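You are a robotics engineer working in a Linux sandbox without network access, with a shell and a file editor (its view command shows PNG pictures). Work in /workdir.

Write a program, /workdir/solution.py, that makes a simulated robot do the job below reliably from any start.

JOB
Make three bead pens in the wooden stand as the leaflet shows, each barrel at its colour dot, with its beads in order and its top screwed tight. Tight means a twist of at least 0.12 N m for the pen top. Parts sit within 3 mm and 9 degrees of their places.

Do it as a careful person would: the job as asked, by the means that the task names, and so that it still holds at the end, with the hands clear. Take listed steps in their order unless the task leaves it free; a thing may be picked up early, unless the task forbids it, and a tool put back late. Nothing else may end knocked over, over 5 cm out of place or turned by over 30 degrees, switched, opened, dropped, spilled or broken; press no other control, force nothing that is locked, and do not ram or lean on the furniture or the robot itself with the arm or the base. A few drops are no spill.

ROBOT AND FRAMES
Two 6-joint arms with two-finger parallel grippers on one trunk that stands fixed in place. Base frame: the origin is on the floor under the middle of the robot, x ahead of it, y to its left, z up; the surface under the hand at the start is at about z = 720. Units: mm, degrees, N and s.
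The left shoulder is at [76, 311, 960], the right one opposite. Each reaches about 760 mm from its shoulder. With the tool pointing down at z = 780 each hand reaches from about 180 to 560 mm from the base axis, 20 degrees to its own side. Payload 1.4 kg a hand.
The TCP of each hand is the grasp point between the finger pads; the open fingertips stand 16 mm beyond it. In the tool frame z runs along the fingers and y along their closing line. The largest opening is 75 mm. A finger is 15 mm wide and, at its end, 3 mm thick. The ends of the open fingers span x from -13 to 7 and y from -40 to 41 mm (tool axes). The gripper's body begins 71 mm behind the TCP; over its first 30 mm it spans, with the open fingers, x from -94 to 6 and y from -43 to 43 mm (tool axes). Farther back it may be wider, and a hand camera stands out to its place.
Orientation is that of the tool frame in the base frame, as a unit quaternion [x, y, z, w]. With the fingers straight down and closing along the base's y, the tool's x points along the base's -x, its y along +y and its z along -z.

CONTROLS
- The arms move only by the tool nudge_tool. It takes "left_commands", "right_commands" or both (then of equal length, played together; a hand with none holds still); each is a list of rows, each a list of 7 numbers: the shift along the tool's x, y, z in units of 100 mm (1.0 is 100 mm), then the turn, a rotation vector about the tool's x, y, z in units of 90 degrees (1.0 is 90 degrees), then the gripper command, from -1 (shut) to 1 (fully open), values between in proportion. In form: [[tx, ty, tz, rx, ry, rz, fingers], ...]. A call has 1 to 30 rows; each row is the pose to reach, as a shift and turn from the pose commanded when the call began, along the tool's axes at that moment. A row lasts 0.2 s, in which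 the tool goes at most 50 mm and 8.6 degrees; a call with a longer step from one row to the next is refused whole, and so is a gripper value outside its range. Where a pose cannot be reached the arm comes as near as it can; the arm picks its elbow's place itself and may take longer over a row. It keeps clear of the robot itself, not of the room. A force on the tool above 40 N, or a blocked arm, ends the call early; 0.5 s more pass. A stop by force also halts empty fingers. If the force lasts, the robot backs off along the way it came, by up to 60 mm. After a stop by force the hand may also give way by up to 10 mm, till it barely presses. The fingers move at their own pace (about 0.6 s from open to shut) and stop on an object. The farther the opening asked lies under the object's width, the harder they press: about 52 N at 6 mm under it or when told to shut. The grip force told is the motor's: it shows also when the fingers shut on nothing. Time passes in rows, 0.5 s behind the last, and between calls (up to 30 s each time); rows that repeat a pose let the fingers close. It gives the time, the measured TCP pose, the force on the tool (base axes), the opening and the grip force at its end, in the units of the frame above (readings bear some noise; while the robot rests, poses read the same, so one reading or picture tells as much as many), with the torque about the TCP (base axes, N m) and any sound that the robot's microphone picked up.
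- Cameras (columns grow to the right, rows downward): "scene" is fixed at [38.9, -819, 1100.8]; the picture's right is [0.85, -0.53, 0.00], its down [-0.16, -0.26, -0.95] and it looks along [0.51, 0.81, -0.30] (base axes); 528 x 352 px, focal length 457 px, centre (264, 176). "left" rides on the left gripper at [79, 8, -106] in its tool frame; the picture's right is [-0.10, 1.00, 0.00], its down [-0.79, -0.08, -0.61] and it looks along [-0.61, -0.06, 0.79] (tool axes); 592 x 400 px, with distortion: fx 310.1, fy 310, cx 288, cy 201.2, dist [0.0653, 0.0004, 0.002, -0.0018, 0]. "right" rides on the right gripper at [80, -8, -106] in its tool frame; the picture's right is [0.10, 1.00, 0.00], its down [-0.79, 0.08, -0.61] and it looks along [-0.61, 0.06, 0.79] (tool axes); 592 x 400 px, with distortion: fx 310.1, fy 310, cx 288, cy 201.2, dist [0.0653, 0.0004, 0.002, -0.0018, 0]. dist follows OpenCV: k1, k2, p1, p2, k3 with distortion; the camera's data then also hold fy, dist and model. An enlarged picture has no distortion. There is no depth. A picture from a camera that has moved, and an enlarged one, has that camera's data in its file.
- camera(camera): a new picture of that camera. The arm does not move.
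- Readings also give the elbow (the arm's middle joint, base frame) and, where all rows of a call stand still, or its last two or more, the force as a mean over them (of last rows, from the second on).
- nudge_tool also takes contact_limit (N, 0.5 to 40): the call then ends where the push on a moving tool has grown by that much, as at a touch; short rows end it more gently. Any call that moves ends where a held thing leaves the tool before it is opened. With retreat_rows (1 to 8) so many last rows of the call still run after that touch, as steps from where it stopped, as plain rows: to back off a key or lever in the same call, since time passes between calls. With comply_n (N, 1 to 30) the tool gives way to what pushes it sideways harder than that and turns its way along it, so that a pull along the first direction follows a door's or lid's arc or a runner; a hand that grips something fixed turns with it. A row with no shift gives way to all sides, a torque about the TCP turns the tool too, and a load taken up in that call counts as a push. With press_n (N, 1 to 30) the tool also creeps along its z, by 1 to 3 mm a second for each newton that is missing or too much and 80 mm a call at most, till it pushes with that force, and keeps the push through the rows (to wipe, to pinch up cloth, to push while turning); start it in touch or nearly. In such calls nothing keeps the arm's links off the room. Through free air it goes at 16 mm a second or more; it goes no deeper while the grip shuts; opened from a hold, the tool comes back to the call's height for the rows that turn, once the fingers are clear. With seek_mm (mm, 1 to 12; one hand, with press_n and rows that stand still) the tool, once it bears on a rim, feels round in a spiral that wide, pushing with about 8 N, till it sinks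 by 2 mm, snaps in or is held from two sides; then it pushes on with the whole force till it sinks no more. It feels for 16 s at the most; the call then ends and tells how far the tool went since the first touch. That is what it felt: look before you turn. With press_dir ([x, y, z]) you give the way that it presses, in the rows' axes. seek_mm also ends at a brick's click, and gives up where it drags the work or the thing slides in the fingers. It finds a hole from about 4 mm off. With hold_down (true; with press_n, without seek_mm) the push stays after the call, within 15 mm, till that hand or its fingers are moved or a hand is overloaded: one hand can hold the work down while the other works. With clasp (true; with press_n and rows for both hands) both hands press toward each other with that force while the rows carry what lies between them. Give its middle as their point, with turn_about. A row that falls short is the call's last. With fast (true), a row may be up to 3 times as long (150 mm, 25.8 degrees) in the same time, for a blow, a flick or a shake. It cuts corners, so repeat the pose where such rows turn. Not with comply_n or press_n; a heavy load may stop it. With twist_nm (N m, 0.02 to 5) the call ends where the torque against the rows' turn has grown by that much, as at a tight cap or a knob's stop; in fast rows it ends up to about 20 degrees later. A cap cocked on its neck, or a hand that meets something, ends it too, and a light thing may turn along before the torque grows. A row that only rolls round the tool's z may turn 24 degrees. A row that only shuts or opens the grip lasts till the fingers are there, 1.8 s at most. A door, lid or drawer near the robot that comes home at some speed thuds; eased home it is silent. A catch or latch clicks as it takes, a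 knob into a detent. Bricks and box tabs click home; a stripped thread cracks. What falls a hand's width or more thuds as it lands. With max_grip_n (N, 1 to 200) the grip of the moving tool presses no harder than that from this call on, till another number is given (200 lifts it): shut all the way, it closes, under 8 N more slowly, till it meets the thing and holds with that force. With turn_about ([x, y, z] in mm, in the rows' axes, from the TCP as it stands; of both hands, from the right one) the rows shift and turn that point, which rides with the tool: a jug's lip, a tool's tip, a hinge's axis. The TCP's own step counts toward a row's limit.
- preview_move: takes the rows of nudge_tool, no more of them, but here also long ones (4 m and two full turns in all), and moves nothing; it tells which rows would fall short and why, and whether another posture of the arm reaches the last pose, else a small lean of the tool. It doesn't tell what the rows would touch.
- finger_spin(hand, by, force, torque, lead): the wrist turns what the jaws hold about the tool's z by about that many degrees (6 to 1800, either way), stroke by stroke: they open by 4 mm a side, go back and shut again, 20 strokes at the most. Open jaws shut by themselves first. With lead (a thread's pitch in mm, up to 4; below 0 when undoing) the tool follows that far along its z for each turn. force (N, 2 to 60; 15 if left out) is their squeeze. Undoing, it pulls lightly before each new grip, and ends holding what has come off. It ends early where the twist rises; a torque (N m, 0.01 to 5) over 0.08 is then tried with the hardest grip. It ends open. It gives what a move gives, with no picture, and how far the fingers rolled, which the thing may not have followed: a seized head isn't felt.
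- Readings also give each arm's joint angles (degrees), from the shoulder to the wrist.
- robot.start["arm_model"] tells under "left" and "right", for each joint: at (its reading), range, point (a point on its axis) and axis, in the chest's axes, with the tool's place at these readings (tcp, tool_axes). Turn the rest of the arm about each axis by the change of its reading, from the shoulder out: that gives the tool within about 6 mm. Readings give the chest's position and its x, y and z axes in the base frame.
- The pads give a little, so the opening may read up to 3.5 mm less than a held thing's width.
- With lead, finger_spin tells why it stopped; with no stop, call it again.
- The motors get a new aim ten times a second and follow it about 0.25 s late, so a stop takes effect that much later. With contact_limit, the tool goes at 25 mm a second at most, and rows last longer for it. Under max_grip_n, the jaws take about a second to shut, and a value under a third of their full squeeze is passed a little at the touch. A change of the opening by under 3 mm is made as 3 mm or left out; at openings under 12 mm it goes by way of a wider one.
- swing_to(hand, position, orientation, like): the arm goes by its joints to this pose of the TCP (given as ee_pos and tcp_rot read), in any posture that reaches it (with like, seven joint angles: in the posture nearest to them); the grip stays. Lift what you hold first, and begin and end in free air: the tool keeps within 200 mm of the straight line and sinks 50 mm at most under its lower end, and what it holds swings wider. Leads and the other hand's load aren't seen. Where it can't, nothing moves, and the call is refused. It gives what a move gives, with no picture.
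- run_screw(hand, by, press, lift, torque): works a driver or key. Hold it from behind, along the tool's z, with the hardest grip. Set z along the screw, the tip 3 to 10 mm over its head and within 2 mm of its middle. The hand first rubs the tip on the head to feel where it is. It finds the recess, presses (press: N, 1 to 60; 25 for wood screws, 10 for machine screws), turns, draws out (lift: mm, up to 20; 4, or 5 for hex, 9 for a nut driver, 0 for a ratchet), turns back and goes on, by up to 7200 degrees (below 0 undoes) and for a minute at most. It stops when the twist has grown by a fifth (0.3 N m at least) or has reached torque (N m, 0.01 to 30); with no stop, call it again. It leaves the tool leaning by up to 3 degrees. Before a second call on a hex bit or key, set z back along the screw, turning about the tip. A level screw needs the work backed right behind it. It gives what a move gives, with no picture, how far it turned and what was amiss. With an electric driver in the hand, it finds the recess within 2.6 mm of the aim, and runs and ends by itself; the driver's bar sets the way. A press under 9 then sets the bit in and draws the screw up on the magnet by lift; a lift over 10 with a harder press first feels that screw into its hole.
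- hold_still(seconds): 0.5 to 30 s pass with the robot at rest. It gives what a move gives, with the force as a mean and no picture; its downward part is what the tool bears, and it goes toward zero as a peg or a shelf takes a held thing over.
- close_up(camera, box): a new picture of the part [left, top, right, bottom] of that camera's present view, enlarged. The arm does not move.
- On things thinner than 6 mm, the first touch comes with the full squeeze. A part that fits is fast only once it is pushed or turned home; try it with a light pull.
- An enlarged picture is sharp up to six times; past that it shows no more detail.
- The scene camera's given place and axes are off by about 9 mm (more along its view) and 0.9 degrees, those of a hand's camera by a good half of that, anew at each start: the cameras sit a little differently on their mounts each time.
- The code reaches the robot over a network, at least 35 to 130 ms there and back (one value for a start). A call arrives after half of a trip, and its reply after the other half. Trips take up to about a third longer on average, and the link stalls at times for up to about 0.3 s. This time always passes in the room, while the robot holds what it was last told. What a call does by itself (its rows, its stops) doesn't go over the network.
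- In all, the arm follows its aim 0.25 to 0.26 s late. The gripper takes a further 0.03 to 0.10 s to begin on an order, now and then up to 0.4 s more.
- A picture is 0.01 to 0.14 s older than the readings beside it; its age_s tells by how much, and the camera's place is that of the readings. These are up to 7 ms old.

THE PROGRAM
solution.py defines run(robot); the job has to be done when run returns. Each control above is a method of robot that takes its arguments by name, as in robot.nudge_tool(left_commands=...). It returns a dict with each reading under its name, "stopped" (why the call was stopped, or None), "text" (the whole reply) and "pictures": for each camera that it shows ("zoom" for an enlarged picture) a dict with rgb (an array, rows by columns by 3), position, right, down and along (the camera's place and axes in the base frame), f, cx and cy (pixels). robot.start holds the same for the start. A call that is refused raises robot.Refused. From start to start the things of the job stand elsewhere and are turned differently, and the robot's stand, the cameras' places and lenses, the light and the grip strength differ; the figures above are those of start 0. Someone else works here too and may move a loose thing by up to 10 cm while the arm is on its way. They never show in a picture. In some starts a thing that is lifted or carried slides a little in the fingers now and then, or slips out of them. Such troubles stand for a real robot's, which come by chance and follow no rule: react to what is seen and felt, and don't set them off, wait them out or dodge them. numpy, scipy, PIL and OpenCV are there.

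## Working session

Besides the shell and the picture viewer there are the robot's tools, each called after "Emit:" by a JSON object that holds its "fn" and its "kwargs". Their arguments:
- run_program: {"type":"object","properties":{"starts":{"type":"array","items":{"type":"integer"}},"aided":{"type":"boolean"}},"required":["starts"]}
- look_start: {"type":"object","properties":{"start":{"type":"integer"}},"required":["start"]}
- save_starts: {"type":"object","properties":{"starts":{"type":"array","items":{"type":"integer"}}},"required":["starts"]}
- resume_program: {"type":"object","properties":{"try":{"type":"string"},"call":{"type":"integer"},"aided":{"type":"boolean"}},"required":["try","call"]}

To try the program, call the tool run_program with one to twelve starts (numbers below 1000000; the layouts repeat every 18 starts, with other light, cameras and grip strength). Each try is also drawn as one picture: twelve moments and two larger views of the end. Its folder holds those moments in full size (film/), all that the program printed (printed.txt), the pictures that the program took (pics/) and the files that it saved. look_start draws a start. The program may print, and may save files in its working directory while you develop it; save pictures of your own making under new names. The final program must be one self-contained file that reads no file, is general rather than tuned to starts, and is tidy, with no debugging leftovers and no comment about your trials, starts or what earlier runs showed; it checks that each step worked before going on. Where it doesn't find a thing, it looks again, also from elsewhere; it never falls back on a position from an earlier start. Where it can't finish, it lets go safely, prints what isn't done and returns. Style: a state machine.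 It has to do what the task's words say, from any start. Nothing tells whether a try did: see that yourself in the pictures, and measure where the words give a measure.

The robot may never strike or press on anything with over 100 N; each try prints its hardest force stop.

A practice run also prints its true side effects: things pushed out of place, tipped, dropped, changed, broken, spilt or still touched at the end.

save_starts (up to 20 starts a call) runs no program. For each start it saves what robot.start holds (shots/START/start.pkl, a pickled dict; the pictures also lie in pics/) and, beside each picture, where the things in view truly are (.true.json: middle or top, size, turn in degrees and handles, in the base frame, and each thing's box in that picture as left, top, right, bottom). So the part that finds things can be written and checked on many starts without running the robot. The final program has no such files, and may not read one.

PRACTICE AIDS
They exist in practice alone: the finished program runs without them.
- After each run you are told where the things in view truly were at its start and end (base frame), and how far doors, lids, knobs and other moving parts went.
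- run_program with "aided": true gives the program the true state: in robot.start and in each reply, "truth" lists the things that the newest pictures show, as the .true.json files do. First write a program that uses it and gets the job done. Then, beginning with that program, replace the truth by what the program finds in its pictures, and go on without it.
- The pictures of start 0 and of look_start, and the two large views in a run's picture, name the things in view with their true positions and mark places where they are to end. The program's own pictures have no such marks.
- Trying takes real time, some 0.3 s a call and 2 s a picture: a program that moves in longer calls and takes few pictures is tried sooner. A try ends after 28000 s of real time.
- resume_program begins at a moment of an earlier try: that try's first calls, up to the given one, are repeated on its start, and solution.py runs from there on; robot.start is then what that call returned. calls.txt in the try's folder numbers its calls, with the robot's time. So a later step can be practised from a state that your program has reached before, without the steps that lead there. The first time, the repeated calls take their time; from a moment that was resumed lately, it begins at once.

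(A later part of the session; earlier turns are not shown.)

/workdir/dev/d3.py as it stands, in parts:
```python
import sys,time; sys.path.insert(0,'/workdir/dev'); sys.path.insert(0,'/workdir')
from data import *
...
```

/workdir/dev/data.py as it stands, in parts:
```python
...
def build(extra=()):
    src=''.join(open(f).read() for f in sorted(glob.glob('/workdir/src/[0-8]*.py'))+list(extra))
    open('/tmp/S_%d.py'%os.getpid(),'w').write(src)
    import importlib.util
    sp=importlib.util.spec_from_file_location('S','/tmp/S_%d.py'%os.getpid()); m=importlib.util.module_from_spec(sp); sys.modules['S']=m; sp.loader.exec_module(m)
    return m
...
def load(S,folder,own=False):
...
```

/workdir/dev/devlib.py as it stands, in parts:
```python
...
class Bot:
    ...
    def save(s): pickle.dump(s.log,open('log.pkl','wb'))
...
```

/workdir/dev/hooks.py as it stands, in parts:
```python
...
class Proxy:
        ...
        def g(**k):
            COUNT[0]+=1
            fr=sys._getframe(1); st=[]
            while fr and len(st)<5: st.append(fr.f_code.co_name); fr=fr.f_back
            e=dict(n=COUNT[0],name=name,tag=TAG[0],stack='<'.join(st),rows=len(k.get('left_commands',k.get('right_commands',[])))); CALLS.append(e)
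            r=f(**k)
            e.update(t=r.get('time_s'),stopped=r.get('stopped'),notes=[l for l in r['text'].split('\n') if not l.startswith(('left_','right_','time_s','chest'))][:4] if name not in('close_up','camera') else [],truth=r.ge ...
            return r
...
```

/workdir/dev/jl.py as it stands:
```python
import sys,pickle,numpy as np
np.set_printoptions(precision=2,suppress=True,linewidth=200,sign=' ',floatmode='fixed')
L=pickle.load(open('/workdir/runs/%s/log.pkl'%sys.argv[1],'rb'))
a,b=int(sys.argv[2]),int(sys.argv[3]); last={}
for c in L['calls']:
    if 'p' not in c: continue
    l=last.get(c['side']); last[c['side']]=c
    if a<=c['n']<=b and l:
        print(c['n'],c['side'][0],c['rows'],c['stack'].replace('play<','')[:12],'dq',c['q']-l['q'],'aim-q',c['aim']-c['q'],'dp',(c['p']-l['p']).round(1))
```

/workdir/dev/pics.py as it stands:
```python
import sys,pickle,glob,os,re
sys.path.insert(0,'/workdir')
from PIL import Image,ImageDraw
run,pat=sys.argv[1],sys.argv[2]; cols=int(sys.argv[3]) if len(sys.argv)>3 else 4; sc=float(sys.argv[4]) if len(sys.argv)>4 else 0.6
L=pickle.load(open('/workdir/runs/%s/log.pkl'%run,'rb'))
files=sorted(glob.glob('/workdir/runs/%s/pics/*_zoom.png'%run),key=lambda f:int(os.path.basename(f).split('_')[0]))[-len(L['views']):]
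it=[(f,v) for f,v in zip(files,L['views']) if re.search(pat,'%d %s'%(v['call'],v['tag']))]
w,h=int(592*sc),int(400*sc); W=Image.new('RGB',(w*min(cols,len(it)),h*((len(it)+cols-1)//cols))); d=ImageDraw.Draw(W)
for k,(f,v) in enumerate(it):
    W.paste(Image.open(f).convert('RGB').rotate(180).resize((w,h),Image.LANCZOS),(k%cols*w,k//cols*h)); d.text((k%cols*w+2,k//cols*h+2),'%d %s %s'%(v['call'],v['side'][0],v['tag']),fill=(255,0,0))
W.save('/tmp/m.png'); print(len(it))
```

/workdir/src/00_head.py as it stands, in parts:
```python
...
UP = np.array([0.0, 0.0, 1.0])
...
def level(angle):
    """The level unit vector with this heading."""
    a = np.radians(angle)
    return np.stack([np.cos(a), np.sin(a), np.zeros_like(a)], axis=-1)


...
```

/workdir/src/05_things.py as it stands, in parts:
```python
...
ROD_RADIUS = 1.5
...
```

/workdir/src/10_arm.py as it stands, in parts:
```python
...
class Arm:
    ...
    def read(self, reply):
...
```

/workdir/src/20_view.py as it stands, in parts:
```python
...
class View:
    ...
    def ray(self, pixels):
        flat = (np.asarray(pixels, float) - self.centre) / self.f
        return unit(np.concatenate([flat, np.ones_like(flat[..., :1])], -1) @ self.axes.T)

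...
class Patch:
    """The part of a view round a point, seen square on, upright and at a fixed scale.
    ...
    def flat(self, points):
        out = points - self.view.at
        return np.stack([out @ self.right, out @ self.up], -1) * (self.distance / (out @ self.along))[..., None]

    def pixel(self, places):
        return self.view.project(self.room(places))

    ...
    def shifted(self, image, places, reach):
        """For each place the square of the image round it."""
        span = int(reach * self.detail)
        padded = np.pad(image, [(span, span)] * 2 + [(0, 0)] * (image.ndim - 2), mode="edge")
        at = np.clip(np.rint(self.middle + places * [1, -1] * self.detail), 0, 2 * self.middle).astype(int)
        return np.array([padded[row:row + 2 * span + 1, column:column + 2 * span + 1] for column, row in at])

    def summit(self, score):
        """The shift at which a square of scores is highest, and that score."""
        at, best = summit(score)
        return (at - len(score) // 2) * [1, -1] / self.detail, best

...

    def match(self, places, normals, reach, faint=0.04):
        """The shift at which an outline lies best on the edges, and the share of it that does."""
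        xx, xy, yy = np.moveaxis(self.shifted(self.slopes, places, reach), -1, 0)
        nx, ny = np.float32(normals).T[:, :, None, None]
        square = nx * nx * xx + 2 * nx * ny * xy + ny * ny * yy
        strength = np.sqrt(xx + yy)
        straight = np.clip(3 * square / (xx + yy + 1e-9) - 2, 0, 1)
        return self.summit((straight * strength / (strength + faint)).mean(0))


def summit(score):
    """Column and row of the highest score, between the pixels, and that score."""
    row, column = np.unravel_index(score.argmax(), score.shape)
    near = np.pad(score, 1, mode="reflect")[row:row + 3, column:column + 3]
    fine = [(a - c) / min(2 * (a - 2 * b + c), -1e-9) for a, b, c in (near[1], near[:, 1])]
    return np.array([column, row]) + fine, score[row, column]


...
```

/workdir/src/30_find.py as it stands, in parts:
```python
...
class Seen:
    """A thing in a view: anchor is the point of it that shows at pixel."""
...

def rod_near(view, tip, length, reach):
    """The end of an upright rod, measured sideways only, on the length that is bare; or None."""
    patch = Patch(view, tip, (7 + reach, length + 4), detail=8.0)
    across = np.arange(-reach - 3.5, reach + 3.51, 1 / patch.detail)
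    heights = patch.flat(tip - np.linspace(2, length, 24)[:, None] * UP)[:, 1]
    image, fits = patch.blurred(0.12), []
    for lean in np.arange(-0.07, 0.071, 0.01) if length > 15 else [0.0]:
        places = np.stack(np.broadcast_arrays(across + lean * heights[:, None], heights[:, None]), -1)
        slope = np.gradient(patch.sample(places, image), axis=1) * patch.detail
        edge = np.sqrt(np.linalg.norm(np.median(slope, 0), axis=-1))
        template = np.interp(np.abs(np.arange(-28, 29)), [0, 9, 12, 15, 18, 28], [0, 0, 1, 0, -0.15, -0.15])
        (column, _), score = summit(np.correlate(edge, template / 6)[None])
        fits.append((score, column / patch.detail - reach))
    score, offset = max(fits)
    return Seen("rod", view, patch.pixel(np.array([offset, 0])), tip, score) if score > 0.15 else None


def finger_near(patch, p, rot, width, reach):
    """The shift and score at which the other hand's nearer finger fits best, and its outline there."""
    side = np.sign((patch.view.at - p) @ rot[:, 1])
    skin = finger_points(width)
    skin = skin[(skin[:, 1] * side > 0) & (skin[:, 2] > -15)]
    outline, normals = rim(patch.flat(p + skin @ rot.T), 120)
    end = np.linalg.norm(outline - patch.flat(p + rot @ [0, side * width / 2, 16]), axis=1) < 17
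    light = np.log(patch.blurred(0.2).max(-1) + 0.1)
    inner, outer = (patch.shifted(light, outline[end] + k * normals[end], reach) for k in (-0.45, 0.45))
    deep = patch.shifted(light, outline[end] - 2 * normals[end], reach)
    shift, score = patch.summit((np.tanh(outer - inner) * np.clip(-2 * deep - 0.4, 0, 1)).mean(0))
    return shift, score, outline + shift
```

```bash
cd /workdir; cat runs/027_start0/dbg.txt; python3 dev/pics.py 027_start0 'measure' 4 0.6
```

```text
 100 grip white left -14.83 25 0.06
 110 low white 0.72 [0.5 0.9] -1.05
 110   miss [ 1.9 -0.6  0. ]
 117 low white 0.76 [0.7 0.8] -1.18
 117   miss [-0.8 -0.1  0. ]
 118 grip 14.40 20.00
 125   measure own 0.74 finger 0.57 [-1.3  0.4 -1.1] arc 0.31 [ 0.4 -0.8] agree 0.23 hold [-0.3  0.1  1. ] tip [ 1.8 -1.8  0. ] rel [ 1.   2.7 18.3]
 130  over True sunk 9.9 [-4.5  1.8 -0.7]
 132   measure own 0.71 finger 0.56 [-1.2  0.3 -0.8] arc 0.26 [-0.3 -0.5] agree 0.24 hold [ 0.  -0.2  0. ] tip [-0.1 -0.2  0. ] rel [ 0.6 -0.7 -2.9]
 134 grip pink right 337.00 25 0.45
 146 low pink 0.67 [0.5 0.6] -1.42
 146   miss [ 2.6 -0.9  0. ]
 153 low pink 0.64 [0.5 0.5] -1.82
 153   miss [-0.2 -0.4  0. ]
 154 grip 15.20 19.60
 161   measure own 0.60 finger 0.57 [-2.2 -1.4  0.7] arc 0.34 [-1.9 -1.3] agree 0.04 hold [-1.4  0.1  1.9] tip [3.2 1.5 0. ] rel [-2.4 -1.   9.9]
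 166  over True sunk 5.0 [-2.9 -1.5  1.4]
 168   measure own 0.56 finger 0.58 [-2.  -1.3  0.6] arc 0.28 [0.2 0.1] agree 0.02 hold [ 0.1  0.1 -0.4] tip [3.2 1.7 0. ] rel [-1.5 -1.2  2. ]
 171   measure own 0.57 finger 0.58 [-2.8 -1.3 -0.9] arc 0.34 [-0.6 -0.1] agree 0.12 hold [-0.3 -0.1  0.5] tip [3.1 1.6 0. ] rel [ 0.4  0.1 15.3]
 187  over False sunk 5.1 [-7.2 -3.7 -0.2]
 189   measure own 0.53 finger 0.59 [-2.8 -1.1 -1.3] arc 0.27 [0.2 0. ] agree 0.01 hold [ 0.2  0.2 -0.1] tip [3.2 2.7 0. ] rel [ 0.1 -0.8  1.6]
 192   measure own 0.55 finger 0.59 [-3.6 -1.2 -2.8] arc 0.34 [0.  0.2] agree 0.06 hold [-0.  -0.1 -0.1] tip [4.9 4.2 0. ] rel [-1.4 -2.3  8.2]
 195  over True sunk 8.2 [-0.2  0.2  1.7]
 197   measure own 0.54 finger 0.58 [-3.3 -1.1 -2.1] arc 0.30 [-0.3 -0. ] agree 0.07 hold [-0.3 -0.   0.1] tip [2.6 2.2 0. ] rel [ 1.8  2.  -1.2]
 199 grip gold left -28.18 25 2.43
 209 low gold 0.60 [-0.3  0.4] -0.94
 209   miss [ 0.2 -0.3  0. ]
 210 grip 16.00 20.00
 217   measure own 0.66 finger 0.52 [-0.1 -0.6 -2.8] arc 0.29 [ 0.4 -1.5] agree 0.43 hold [-0.3 -0.2  1.3] tip [ 1.3 -2.6  0. ] rel [ 0.6  3.6 16.4]
 226  over True sunk 4.8 [-2.   1.1  0.9]
 228   measure own 0.64 finger 0.49 [-0.8 -0.9 -3.5] arc 0.30 [-0.8 -0.5] agree 0.43 hold [ 0.2  0.  -0.2] tip [-0.9 -0.6  0. ] rel [-0.6 -0.3 -7.5]
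 230 grip red left 3.44 25 0.22
 240 low red 0.83 [2.2 0.5] -2.14
 240   miss [ 1.4 -1.7  0. ]
 241 grip 14.10 19.10
 248   measure own 0.74 finger 0.55 [-1.   0.2 -1.3] arc 0.42 [ 0.1 -0.6] agree 0.24 hold [0.1 0.2 1. ] tip [2.  0.1 0. ] rel [-0.2 -0.9 15.1]
 251  over True sunk 0.9 [0.7 0.8 1.3]
 253   bead below 0.58 [ 0.4 -1.2]
 253   bead below 0.33 [-0.1 -1.6]
24
```

View /tmp/m.png

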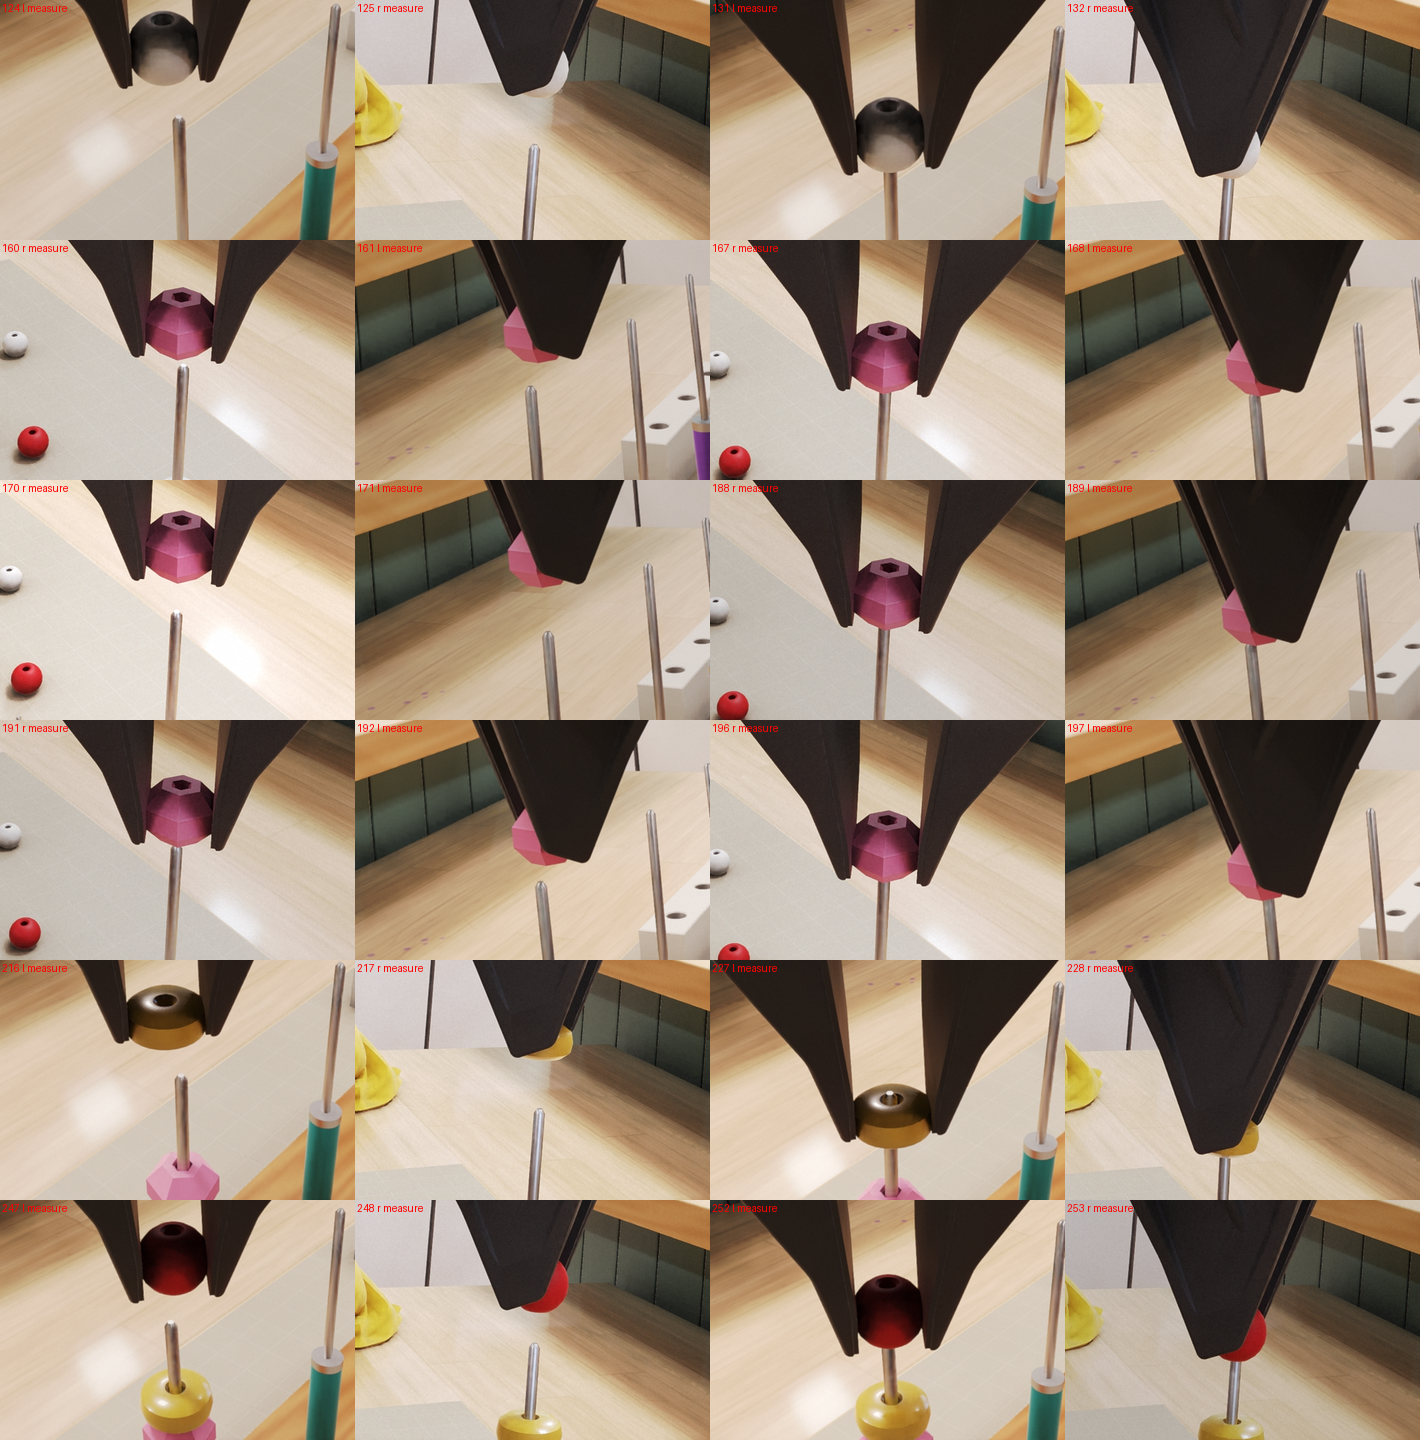

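```bash
cd /workdir; python3 - <<'E'
p='src/30_find.py'; s=open(p).read()
a=s.index('def rod_near'); b=s.index('def finger_near')
s=s[:a]+'''def rod_near(view, tip, length, reach, end=True):
    """The tip of an upright rod of which so much is bare, or None. Without its end in view only sideways."""
    patch = Patch(view, tip, (6 + reach, length + 8), detail=7.0)
    drop, best = -patch.flat(tip - length * UP)[1], (0, None)
    for lean in np.arange(-0.06, 0.061, 0.02) if length > 12 else [0.0]:
        def sides(heights):
            places = np.array([(lean * h + side * ROD_RADIUS, h) for h in heights for side in (-1, 1)])
            return patch.edges(places, np.tile([1, 0], (len(places), 1)), reach, 0.08).reshape(len(heights), 2, -1)

        score = sides(np.linspace(-drop, -1.5, 12)).mean(0).prod(0) ** 0.5
        side = int(np.sqrt(len(score)))
        if end:
            dome = level(np.arange(30, 151, 20))[:, :2]
            cap = patch.edges(dome * [1.3, 1.5] - [0, 1.4], dome, reach, 0.08).mean(0).ravel()
            score = 0.7 * score + 0.3 * cap - 0.25 * sides(np.linspace(0.6, 2.4, 4)).mean((0, 1))
        else:
            score = score - np.repeat(np.abs(np.arange(side) - side // 2), side)
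        shift, score = patch.summit(score.reshape(side, side))
        best = max(best, (score, shift), key=lambda fit: fit[0])
    return Seen("rod", view, patch.pixel(best[1]), tip, best[0]) if best[0] > 0.3 else None


'''+s[b:]
open(p,'w').write(s)
p='src/20_view.py'; s=open(p).read()
a=s.index('    def match(self'); b=s.index('def summit(score)')
s=s[:a]+'''    def edges(self, places, normals, reach, faint=0.04):
        """For each place and each shift, how clear an edge with that place's normal shows there."""
        xx, xy, yy = np.moveaxis(self.shifted(self.slopes, places, reach), -1, 0)
        nx, ny = np.float32(normals).T[:, :, None, None]
        square = nx * nx * xx + 2 * nx * ny * xy + ny * ny * yy
        strength = np.sqrt(xx + yy)
        return np.clip(3 * square / (xx + yy + 1e-9) - 2, 0, 1) * strength / (strength + faint)

    def match(self, places, normals, reach):
        """The shift at which an outline lies best on the edges, and the share of it that does."""
        return self.summit(self.edges(places, normals, reach).mean(0))


'''+s[b:]
open(p,'w').write(s)
E
cat > /tmp/t.py <<'E'
import sys,re,time; sys.path.insert(0,'/workdir/dev')
from data import *
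S=build(); from S import *
np.set_printoptions(precision=1,suppress=True,linewidth=160)
ims=[]
def show(v,tip,length,end):
    t=time.time(); r=rod_near(v,tip,length,8,end); patch=Patch(v,tip,(14,16),6.)
    im=np.uint8(np.clip(patch.image*200,0,255)).copy()
    if r:
        x=patch.flat(v.at+v.ray(r.pixel)*100); cv2.drawMarker(im,tuple(int(round(t)) for t in patch.middle+x*[1,-1]*6),(255,0,0),0,14)
    cv2.putText(im,'%d %.2f'%(v.meta['call'],r.score if r else 0),(2,12),0,0.45,(0,0,255)); ims.append(im)
for run in ('018_start0','019_start11'):
  L,arms,views=load(S,'runs/'+run,own=True)
  for v in views:
    if v.tag[:2]=='a ': v.arm.white=v.meta['white']; show(v,v.meta['tip'],min(v.meta['bare']-3,22),'obs' in v.tag)
L,arms,views=load(S,'runs/027_start0',own=True)
for v in views:
    c=v.meta['call']
    if c in (124,125,160,161,170,171,191,192,216,217,247,248): show(v,np.array([515,20,872.]),17 if c>240 else 22,c in(125,161,171,192,217,248))
    if c in (125,161,171,192,217,248): show(v,np.array([515,20,872.]),5,True)
ims+=[ims[0]*0]*(-len(ims)%9)
Image.fromarray(np.vstack([np.hstack(ims[k:k+9]) for k in range(0,len(ims),9)])).save('/tmp/m.png')
E
python3 /tmp/t.py
```

```text
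(no output)
```

View /tmp/m.png

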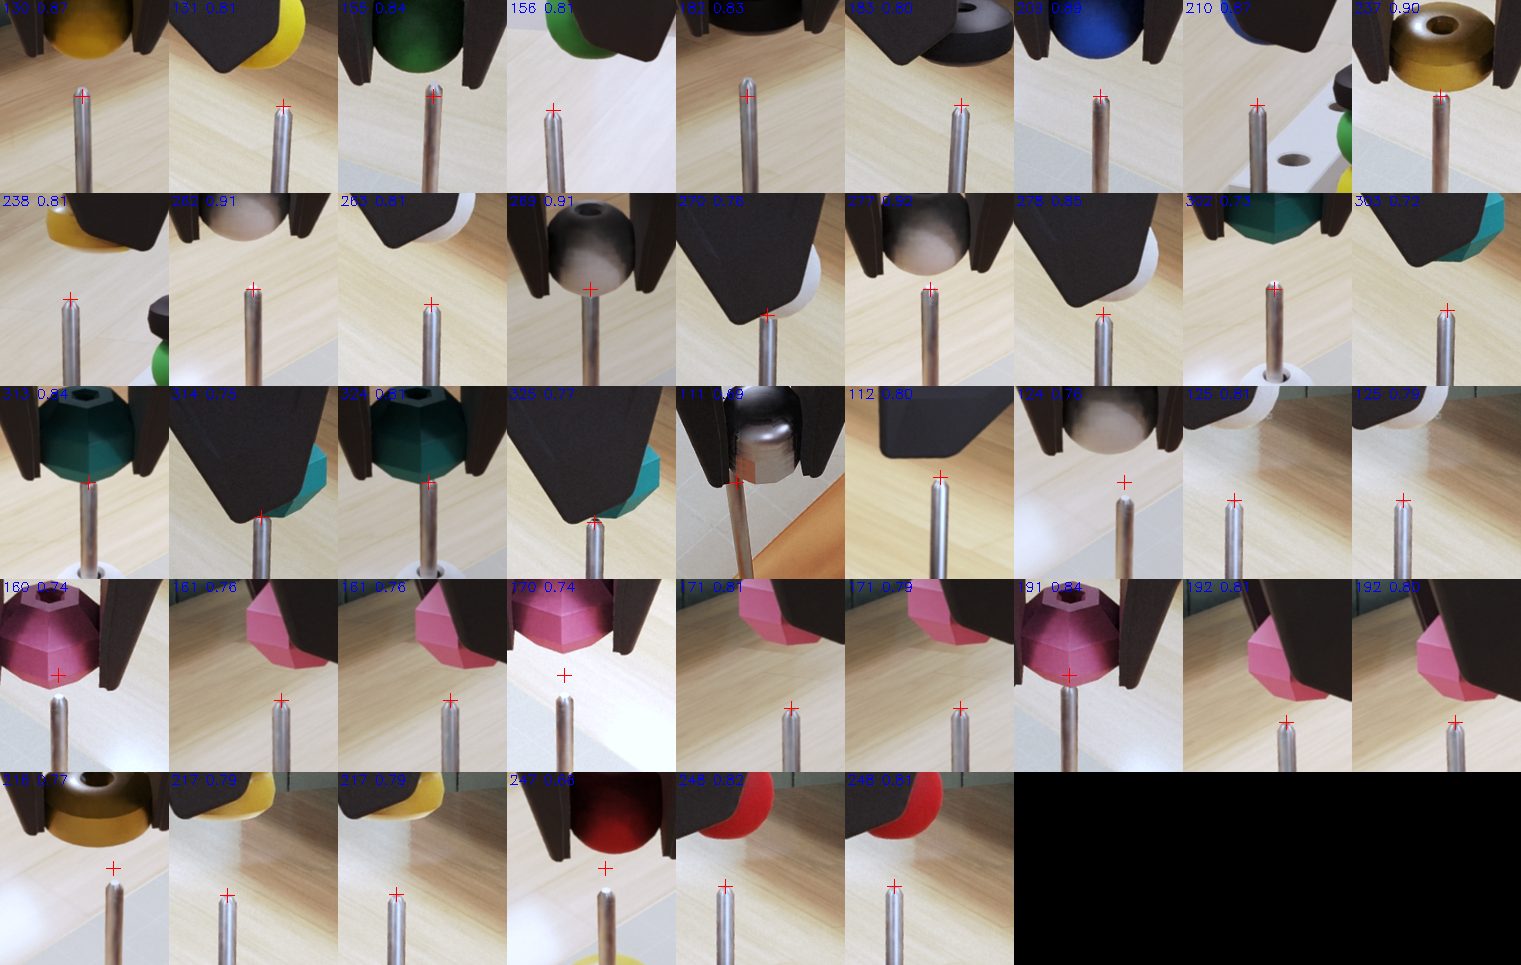

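```bash
cd /workdir; python3 dev/jl.py 027_start0 125 130; python3 dev/jl.py 027_start0 161 195;  python3 dev/jl.py 027_start0 217 226; python3 dev/jl.py 027_start0 248 253
```

```text
126 l 6 trim<settle< dq [-0.04  0.72  0.41 -0.79 -0.90  0.01] aim-q [-0.14  0.87 -0.23 -0.44 -0.70 -0.01] dp [-0.50 -2.30 -7.80]
127 l 3 trim<settle< dq [-0.14 -0.02 -0.01 -0.22 -0.43 -0.02] aim-q [-0.04  0.48 -0.22 -0.08 -0.03  0.01] dp [ 0.10 -1.50  0.30]
128 l 3 trim<settle< dq [ 0.07 -0.02  0.01  0.53  0.30  0.01] aim-q [-0.11  0.49 -0.23 -0.53 -0.13 -0.00] dp [-1.40  1.40 -0.50]
129 l 3 trim<settle< dq [-0.02 -0.01  0.01 -0.38  0.13 -0.01] aim-q [-0.09  0.48 -0.25 -0.07 -0.22  0.01] dp [ 1.30 -0.30  0.20]
130 l 8 dip<thread<f dq [ 0.07  1.55 -0.03 -0.06  0.08  0.02] aim-q [-0.16  1.26 -0.21 -0.02 -0.30 -0.02] dp [ -1.30   1.00 -13.30]
162 r 6 trim<settle< dq [-0.00 -0.11  0.20 -1.01 -0.03  0.02] aim-q [-0.03 -0.58  0.09 -0.41  0.16  0.04] dp [ 2.90  2.00  0.90]
163 r 3 trim<settle< dq [ 0.06  0.04 -2.11  0.97  0.20  0.01] aim-q [-0.09 -0.61  2.20 -1.12 -0.07  0.02] dp [  3.20   1.70  10.10]
164 r 6 trim<settle< dq [-0.10  1.09 -0.19  0.82 -0.10 -0.02] aim-q [ 0.01  0.17  1.30 -0.82  0.03  0.05] dp [-3.10 -2.10 -9.50]
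165 r 9 dip<thread<f dq [ 0.06  0.74  0.52 -0.02  0.01  0.00] aim-q [-0.09  1.55  0.08 -0.22  0.02  0.04] dp [-2.10 -1.50 -9.30]
166 r 3 dip<thread<f dq [ 0.05  0.04 -0.05 -0.11  0.06  0.02] aim-q [-0.14  1.83  0.12 -0.11 -0.05  0.03] dp [ 0.20  0.10 -0.30]
169 r 8 dip<thread<f dq [-0.08 -1.50 -0.11  0.18  0.02 -0.03] aim-q [-0.05 -1.88  0.23 -0.29 -0.06  0.06] dp [  1.20   0.90  13.50]
172 r 4 trim<settle< dq [-0.01  0.01  1.22 -0.39 -0.37  0.01] aim-q [-0.04 -0.60 -0.86 -0.04  0.22  0.05] dp [-2.70 -1.10 -5.80]
173 r 6 trim<settle< dq [-0.01  0.04 -1.01 -0.84  0.27  0.02] aim-q [-0.04 -0.65  1.08 -0.41 -0.06  0.03] dp [ 5.90  3.60  5.90]
174 r 6 trim<settle< dq [ 0.20  0.37  0.74  1.57  0.18 -0.00] aim-q [-0.24 -0.87  0.23 -0.21 -0.22  0.03] dp [-7.10 -5.60 -8.20]
175 r 6 trim<settle< dq [-0.20 -1.01  0.19 -1.90 -0.08 -0.00] aim-q [-0.04  0.04  0.02  0.13 -0.25  0.03] dp [ 6.50  4.50  9.20]
176 r 3 trim<settle< dq [-0.02  0.00  2.89 -0.12 -0.12 -0.01] aim-q [-0.03  0.14 -2.45  0.46 -0.23  0.04] dp [ -8.50  -5.70 -15.20]
177 r 6 trim<settle< dq [-0.03 -1.02 -0.02 -1.82  0.03 -0.00] aim-q [-0.01 -0.84 -0.50  0.38 -0.26  0.05] dp [  7.10   5.00  11.00]
178 r 3 trim<settle< dq [ 0.10  0.66 -0.49  0.58 -0.22 -0.01] aim-q [-0.14 -1.21  0.64 -0.03 -0.09  0.05] dp [-1.20 -0.20 -3.40]
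179 r 3 trim<settle< dq [-0.10 -0.02 -0.00  0.11  0.23 -0.02] aim-q [-0.04 -0.77  0.64  0.11 -0.18  0.07] dp [-0.20 -0.50 -0.10]
180 r 3 trim<settle< dq [-0.01 -0.02  0.02  0.03  0.00 -0.00] aim-q [-0.03 -0.76  0.62  0.14 -0.19  0.08] dp [-0.10 -0.20 -0.00]
181 r 3 trim<settle< dq [ 0.03 -0.13  0.11  0.03 -0.00  0.01] aim-q [-0.07 -0.64  0.51  0.14 -0.18  0.07] dp [-0.20 -0.10  0.50]
182 r 3 trim<settle< dq [ 0.05 -0.00  0.00  0.00 -0.01  0.02] aim-q [-0.11 -0.72  0.51  0.08 -0.18  0.05] dp [-0.00 -0.00  0.00]
183 r 3 trim<settle< dq [-0.00 -0.86  0.69 -0.12  0.02 -0.00] aim-q [-0.11  0.14 -0.18  0.20 -0.19  0.05] dp [-1.10 -0.80  4.30]
184 r 6 trim<settle< dq [ 0.00  0.01 -0.19 -0.01  0.00 -0.01] aim-q [-0.12  0.27  0.34 -0.46 -0.19  0.07] dp [ 0.40  0.30  0.70]
185 r 3 trim<settle< dq [-0.08  0.31 -0.02 -0.43 -0.03  0.02] aim-q [-0.04 -0.01  0.35  0.16 -0.16  0.05] dp [ 1.30  0.90 -1.70]
186 r 9 dip<thread<f dq [ 0.00  0.96  0.40 -0.06  0.01  0.03] aim-q [-0.05  1.58 -0.05  0.22 -0.17  0.01] dp [ -1.80  -1.20 -10.60]
187 r 3 dip<thread<f dq [ 0.03  0.44 -0.76  0.01 -0.01 -0.03] aim-q [-0.08  1.46  0.72  0.21 -0.16  0.04] dp [ 1.80  1.20 -0.30]
190 r 8 dip<thread<f dq [-0.04 -0.83  0.14  0.16  0.04  0.00] aim-q [-0.04 -2.35  0.57  0.05 -0.19  0.04] dp [ 0.10  0.10  6.40]
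193 r 6 trim<settle< dq [ 0.11  0.08 -1.07 -0.11 -0.52  0.01] aim-q [-0.15 -0.72  1.45 -0.79 -0.48  0.04] dp [ 2.60  3.10  5.50]
194 r 3 trim<settle< dq [-0.08  0.19  0.21 -0.33 -0.01 -0.01] aim-q [-0.07 -0.67  0.69 -0.00 -0.33  0.04] dp [ 0.50  0.40 -2.20]
195 r 9 dip<thread<f dq [-0.01  1.09  0.51 -0.15 -0.03 -0.01] aim-q [-0.06  1.33  0.17  0.14 -0.28  0.06] dp [ -2.20  -1.50 -12.70]
218 l 4 follow<go<ho dq [ 0.37  0.91 -0.30 -0.53 -0.11  0.04] aim-q [ 0.21  1.42 -1.13 -0.79  0.12 -0.16] dp [ 0.10 -4.10 -6.30]
219 l 3 trim<settle< dq [-0.03 -0.03 -0.02 -0.39  0.00 -0.00] aim-q [ 0.10  0.54 -0.56  0.11  0.12 -0.16] dp [ 1.40 -0.90  0.50]
220 l 3 trim<settle< dq [-0.10  0.91 -0.80  0.89 -0.02 -0.02] aim-q [ 0.18 -0.38  0.23 -0.57  0.14 -0.15] dp [-1.00  0.60 -4.30]
221 l 3 trim<settle< dq [-0.04  0.02 -1.26  0.53  0.01 -0.03] aim-q [ 0.12 -0.55  1.39 -0.69  0.11 -0.12] dp [ 2.50 -1.50  6.00]
222 l 3 trim<settle< dq [ 0.04  0.26  0.25  0.09 -0.01  0.02] aim-q [ 0.04 -0.51  0.28 -0.07  0.12 -0.13] dp [-1.20  0.70 -3.40]
223 l 3 trim<settle< dq [-0.00 -0.03  0.02  0.22  0.03  0.00] aim-q [ 0.05 -0.36  0.26 -0.07  0.09 -0.14] dp [-0.80  0.50 -0.30]
224 l 3 trim<settle< dq [ 0.06  0.01  0.22  0.04 -0.01 -0.02] aim-q [-0.01 -0.36  0.04  0.00  0.10 -0.12] dp [-0.90  0.60 -1.20]
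225 l 8 dip<thread<f dq [-0.01  0.66  0.46 -0.15  0.02  0.00] aim-q [-0.00  2.11 -0.42  0.15  0.08 -0.12] dp [-2.00  1.20 -8.00]
226 l 3 dip<thread<f dq [-0.01  0.77 -0.00 -0.03 -0.01  0.00] aim-q [ 0.01  1.67 -0.42  0.18  0.09 -0.13] dp [-0.80  0.50 -6.80]
249 l 3 trim<settle< dq [ 0.02 -0.01  0.78 -0.89  0.28 -0.01] aim-q [-0.13 -0.62 -0.43  0.32  0.02 -0.26] dp [ 0.80  0.50 -3.20]
250 l 9 dip<thread<f dq [ 0.02  0.72  0.02 -0.09 -0.07  0.03] aim-q [-0.15  1.87 -0.23  0.15  0.09 -0.29] dp [-0.40  0.20 -5.70]
251 l 3 dip<thread<f dq [-0.10  0.47 -0.00 -0.06 -0.03 -0.03] aim-q [-0.05  1.73 -0.23  0.20  0.12 -0.26] dp [-0.30  0.20 -4.10]
```

```bash
cd /workdir; cat > /tmp/t.py <<'E'
import sys,pickle,numpy as np
np.set_printoptions(precision=2,suppress=True,linewidth=200,sign=' ',floatmode='fixed')
for run in ('027_start0','018_start0'):
  L=pickle.load(open('/workdir/runs/%s/log.pkl'%run,'rb'))
  last=None; grp=[]
  for c in L['calls']:
    if 'p' not in c: continue
    if 'trim' in c['stack'] and last is not None:
        grp.append((c['n'],c['q'],c['q']-last['q'],c['t']-last['t'],c['rows']))
    elif grp:
        print(run,grp[0][0],len(grp),'q',grp[0][1].round(),'max dq3 %.2f'%max(abs(g[2][2]) for g in grp),'dt',[round(g[3]-0.2*g[4],1) for g in grp][:8]); grp=[]
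    last=c
E
python3 /tmp/t.py; sed -n 163,166p runs/027_start0/calls.txt | cut -c1-700
```

```text
027_start0 106 1 q [  14.00   37.00  114.00    3.00   90.00    2.00] max dq3 0.01 dt [0.6]
027_start0 113 1 q [  14.00   37.00  113.00    3.00   90.00    2.00] max dq3 0.04 dt [0.6]
027_start0 126 4 q [31.00 48.00 56.00 51.00 85.00 -8.00] max dq3 53.43 dt [0.9, 0.8, 0.6, 0.6]
027_start0 143 1 q [ -3.00  29.00 129.00  -4.00  93.00   1.00] max dq3 0.03 dt [0.6]
027_start0 148 2 q [ -3.00  29.00 129.00  -5.00  93.00   1.00] max dq3 0.07 dt [0.6, 0.6]
027_start0 162 3 q [36.00 56.00 42.00 57.00 88.00 -8.00] max dq3 72.96 dt [1.1, 0.6, 0.6]
027_start0 172 14 q [36.00 56.00 41.00 58.00 88.00 -8.00] max dq3 2.89 dt [1.0, 0.6, 0.6, 0.6, 0.6, 0.6, 0.6, 0.6]
027_start0 193 2 q [36.00 55.00 43.00 55.00 88.00 -8.00] max dq3 1.07 dt [0.9, 0.6]
027_start0 205 1 q [  28.00   37.00  114.00    4.00   90.00    2.00] max dq3 0.08 dt [0.6]
027_start0 219 6 q [31.00 49.00 55.00 51.00 86.00 -7.00] max dq3 1.26 dt [0.6, 0.7, 0.6, 0.7, 0.6, 0.6]
027_start0 249 1 q [31.00 47.00 58.00 50.00 86.00 -8.00] max dq3 51.58 dt [0.9]
018_start0 106 2 q [  56.00   72.00   45.00   26.00  102.00   15.00] max dq3 0.89 dt [0.6, 0.6]
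018_start0 119 2 q [ 12.00  41.00 115.00 -17.00  89.00   2.00] max dq3 0.14 dt [0.6, 0.6]
018_start0 132 2 q [ 43.00  54.00  52.00  32.00  90.00   2.00] max dq3 63.29 dt [1.0, 0.6]
018_start0 158 2 q [ 23.00  40.00  70.00  49.00  93.00   1.00] max dq3 0.49 dt [0.6, 0.6]
018_start0 171 1 q [  9.00  33.00 131.00 -24.00  90.00   2.00] max dq3 0.01 dt [0.6]
018_start0 184 3 q [ 43.00  54.00  51.00  33.00  91.00   2.00] max dq3 61.78 dt [0.9, 0.6, 0.6]
018_start0 198 1 q [  6.00  24.00 136.00  -1.00  93.00   2.00] max dq3 0.02 dt [0.6]
018_start0 211 4 q [ 30.00  47.00  57.00  53.00  93.00   2.00] max dq3 39.11 dt [0.9, 0.6, 0.6, 0.6]
018_start0 226 1 q [ 49.00  65.00  56.00  37.00  92.00   2.00] max dq3 0.03 dt [0.6]
018_start0 239 2 q [ 30.00  47.00  57.00  53.00  92.00   2.00] max dq3 50.34 dt [0.9, 0.6]
018_start0 264 1 q [ 37.00  52.00  50.00  46.00  90.00   2.00] max dq3 59.43 dt [0.9]
018_start0 271 2 q [ 38.00  53.00  50.00  46.00  90.00   2.00] max dq3 0.61 dt [0.9, 0.6]
018_start0 279 1 q [ 38.00  52.00  50.00  46.00  90.00   2.00] max dq3 1.00 dt [1.0]
018_start0 291 1 q [ 22.00  50.00  89.00  24.00  65.00 -53.00] max dq3 0.10 dt [0.6]
018_start0 304 5 q [ 37.00  53.00  50.00  46.00  90.00   2.00] max dq3 59.37 dt [1.0, 0.6, 0.6, 0.6, 0.7]
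018_start0 315 5 q [ 38.00  53.00  48.00  47.00  90.00   2.00] max dq3 0.71 dt [0.9, 0.6, 0.6, 0.7, 0.6]
018_start0 326 6 q [ 37.00  53.00  47.00  48.00  90.00   2.00] max dq3 0.69 dt [0.9, 0.6, 0.6, 0.6, 0.6, 0.6]
163 245.2 s nudge_tool
164 247.6 s nudge_tool
165 248.8 s nudge_tool
166 248.9 s close_up
```

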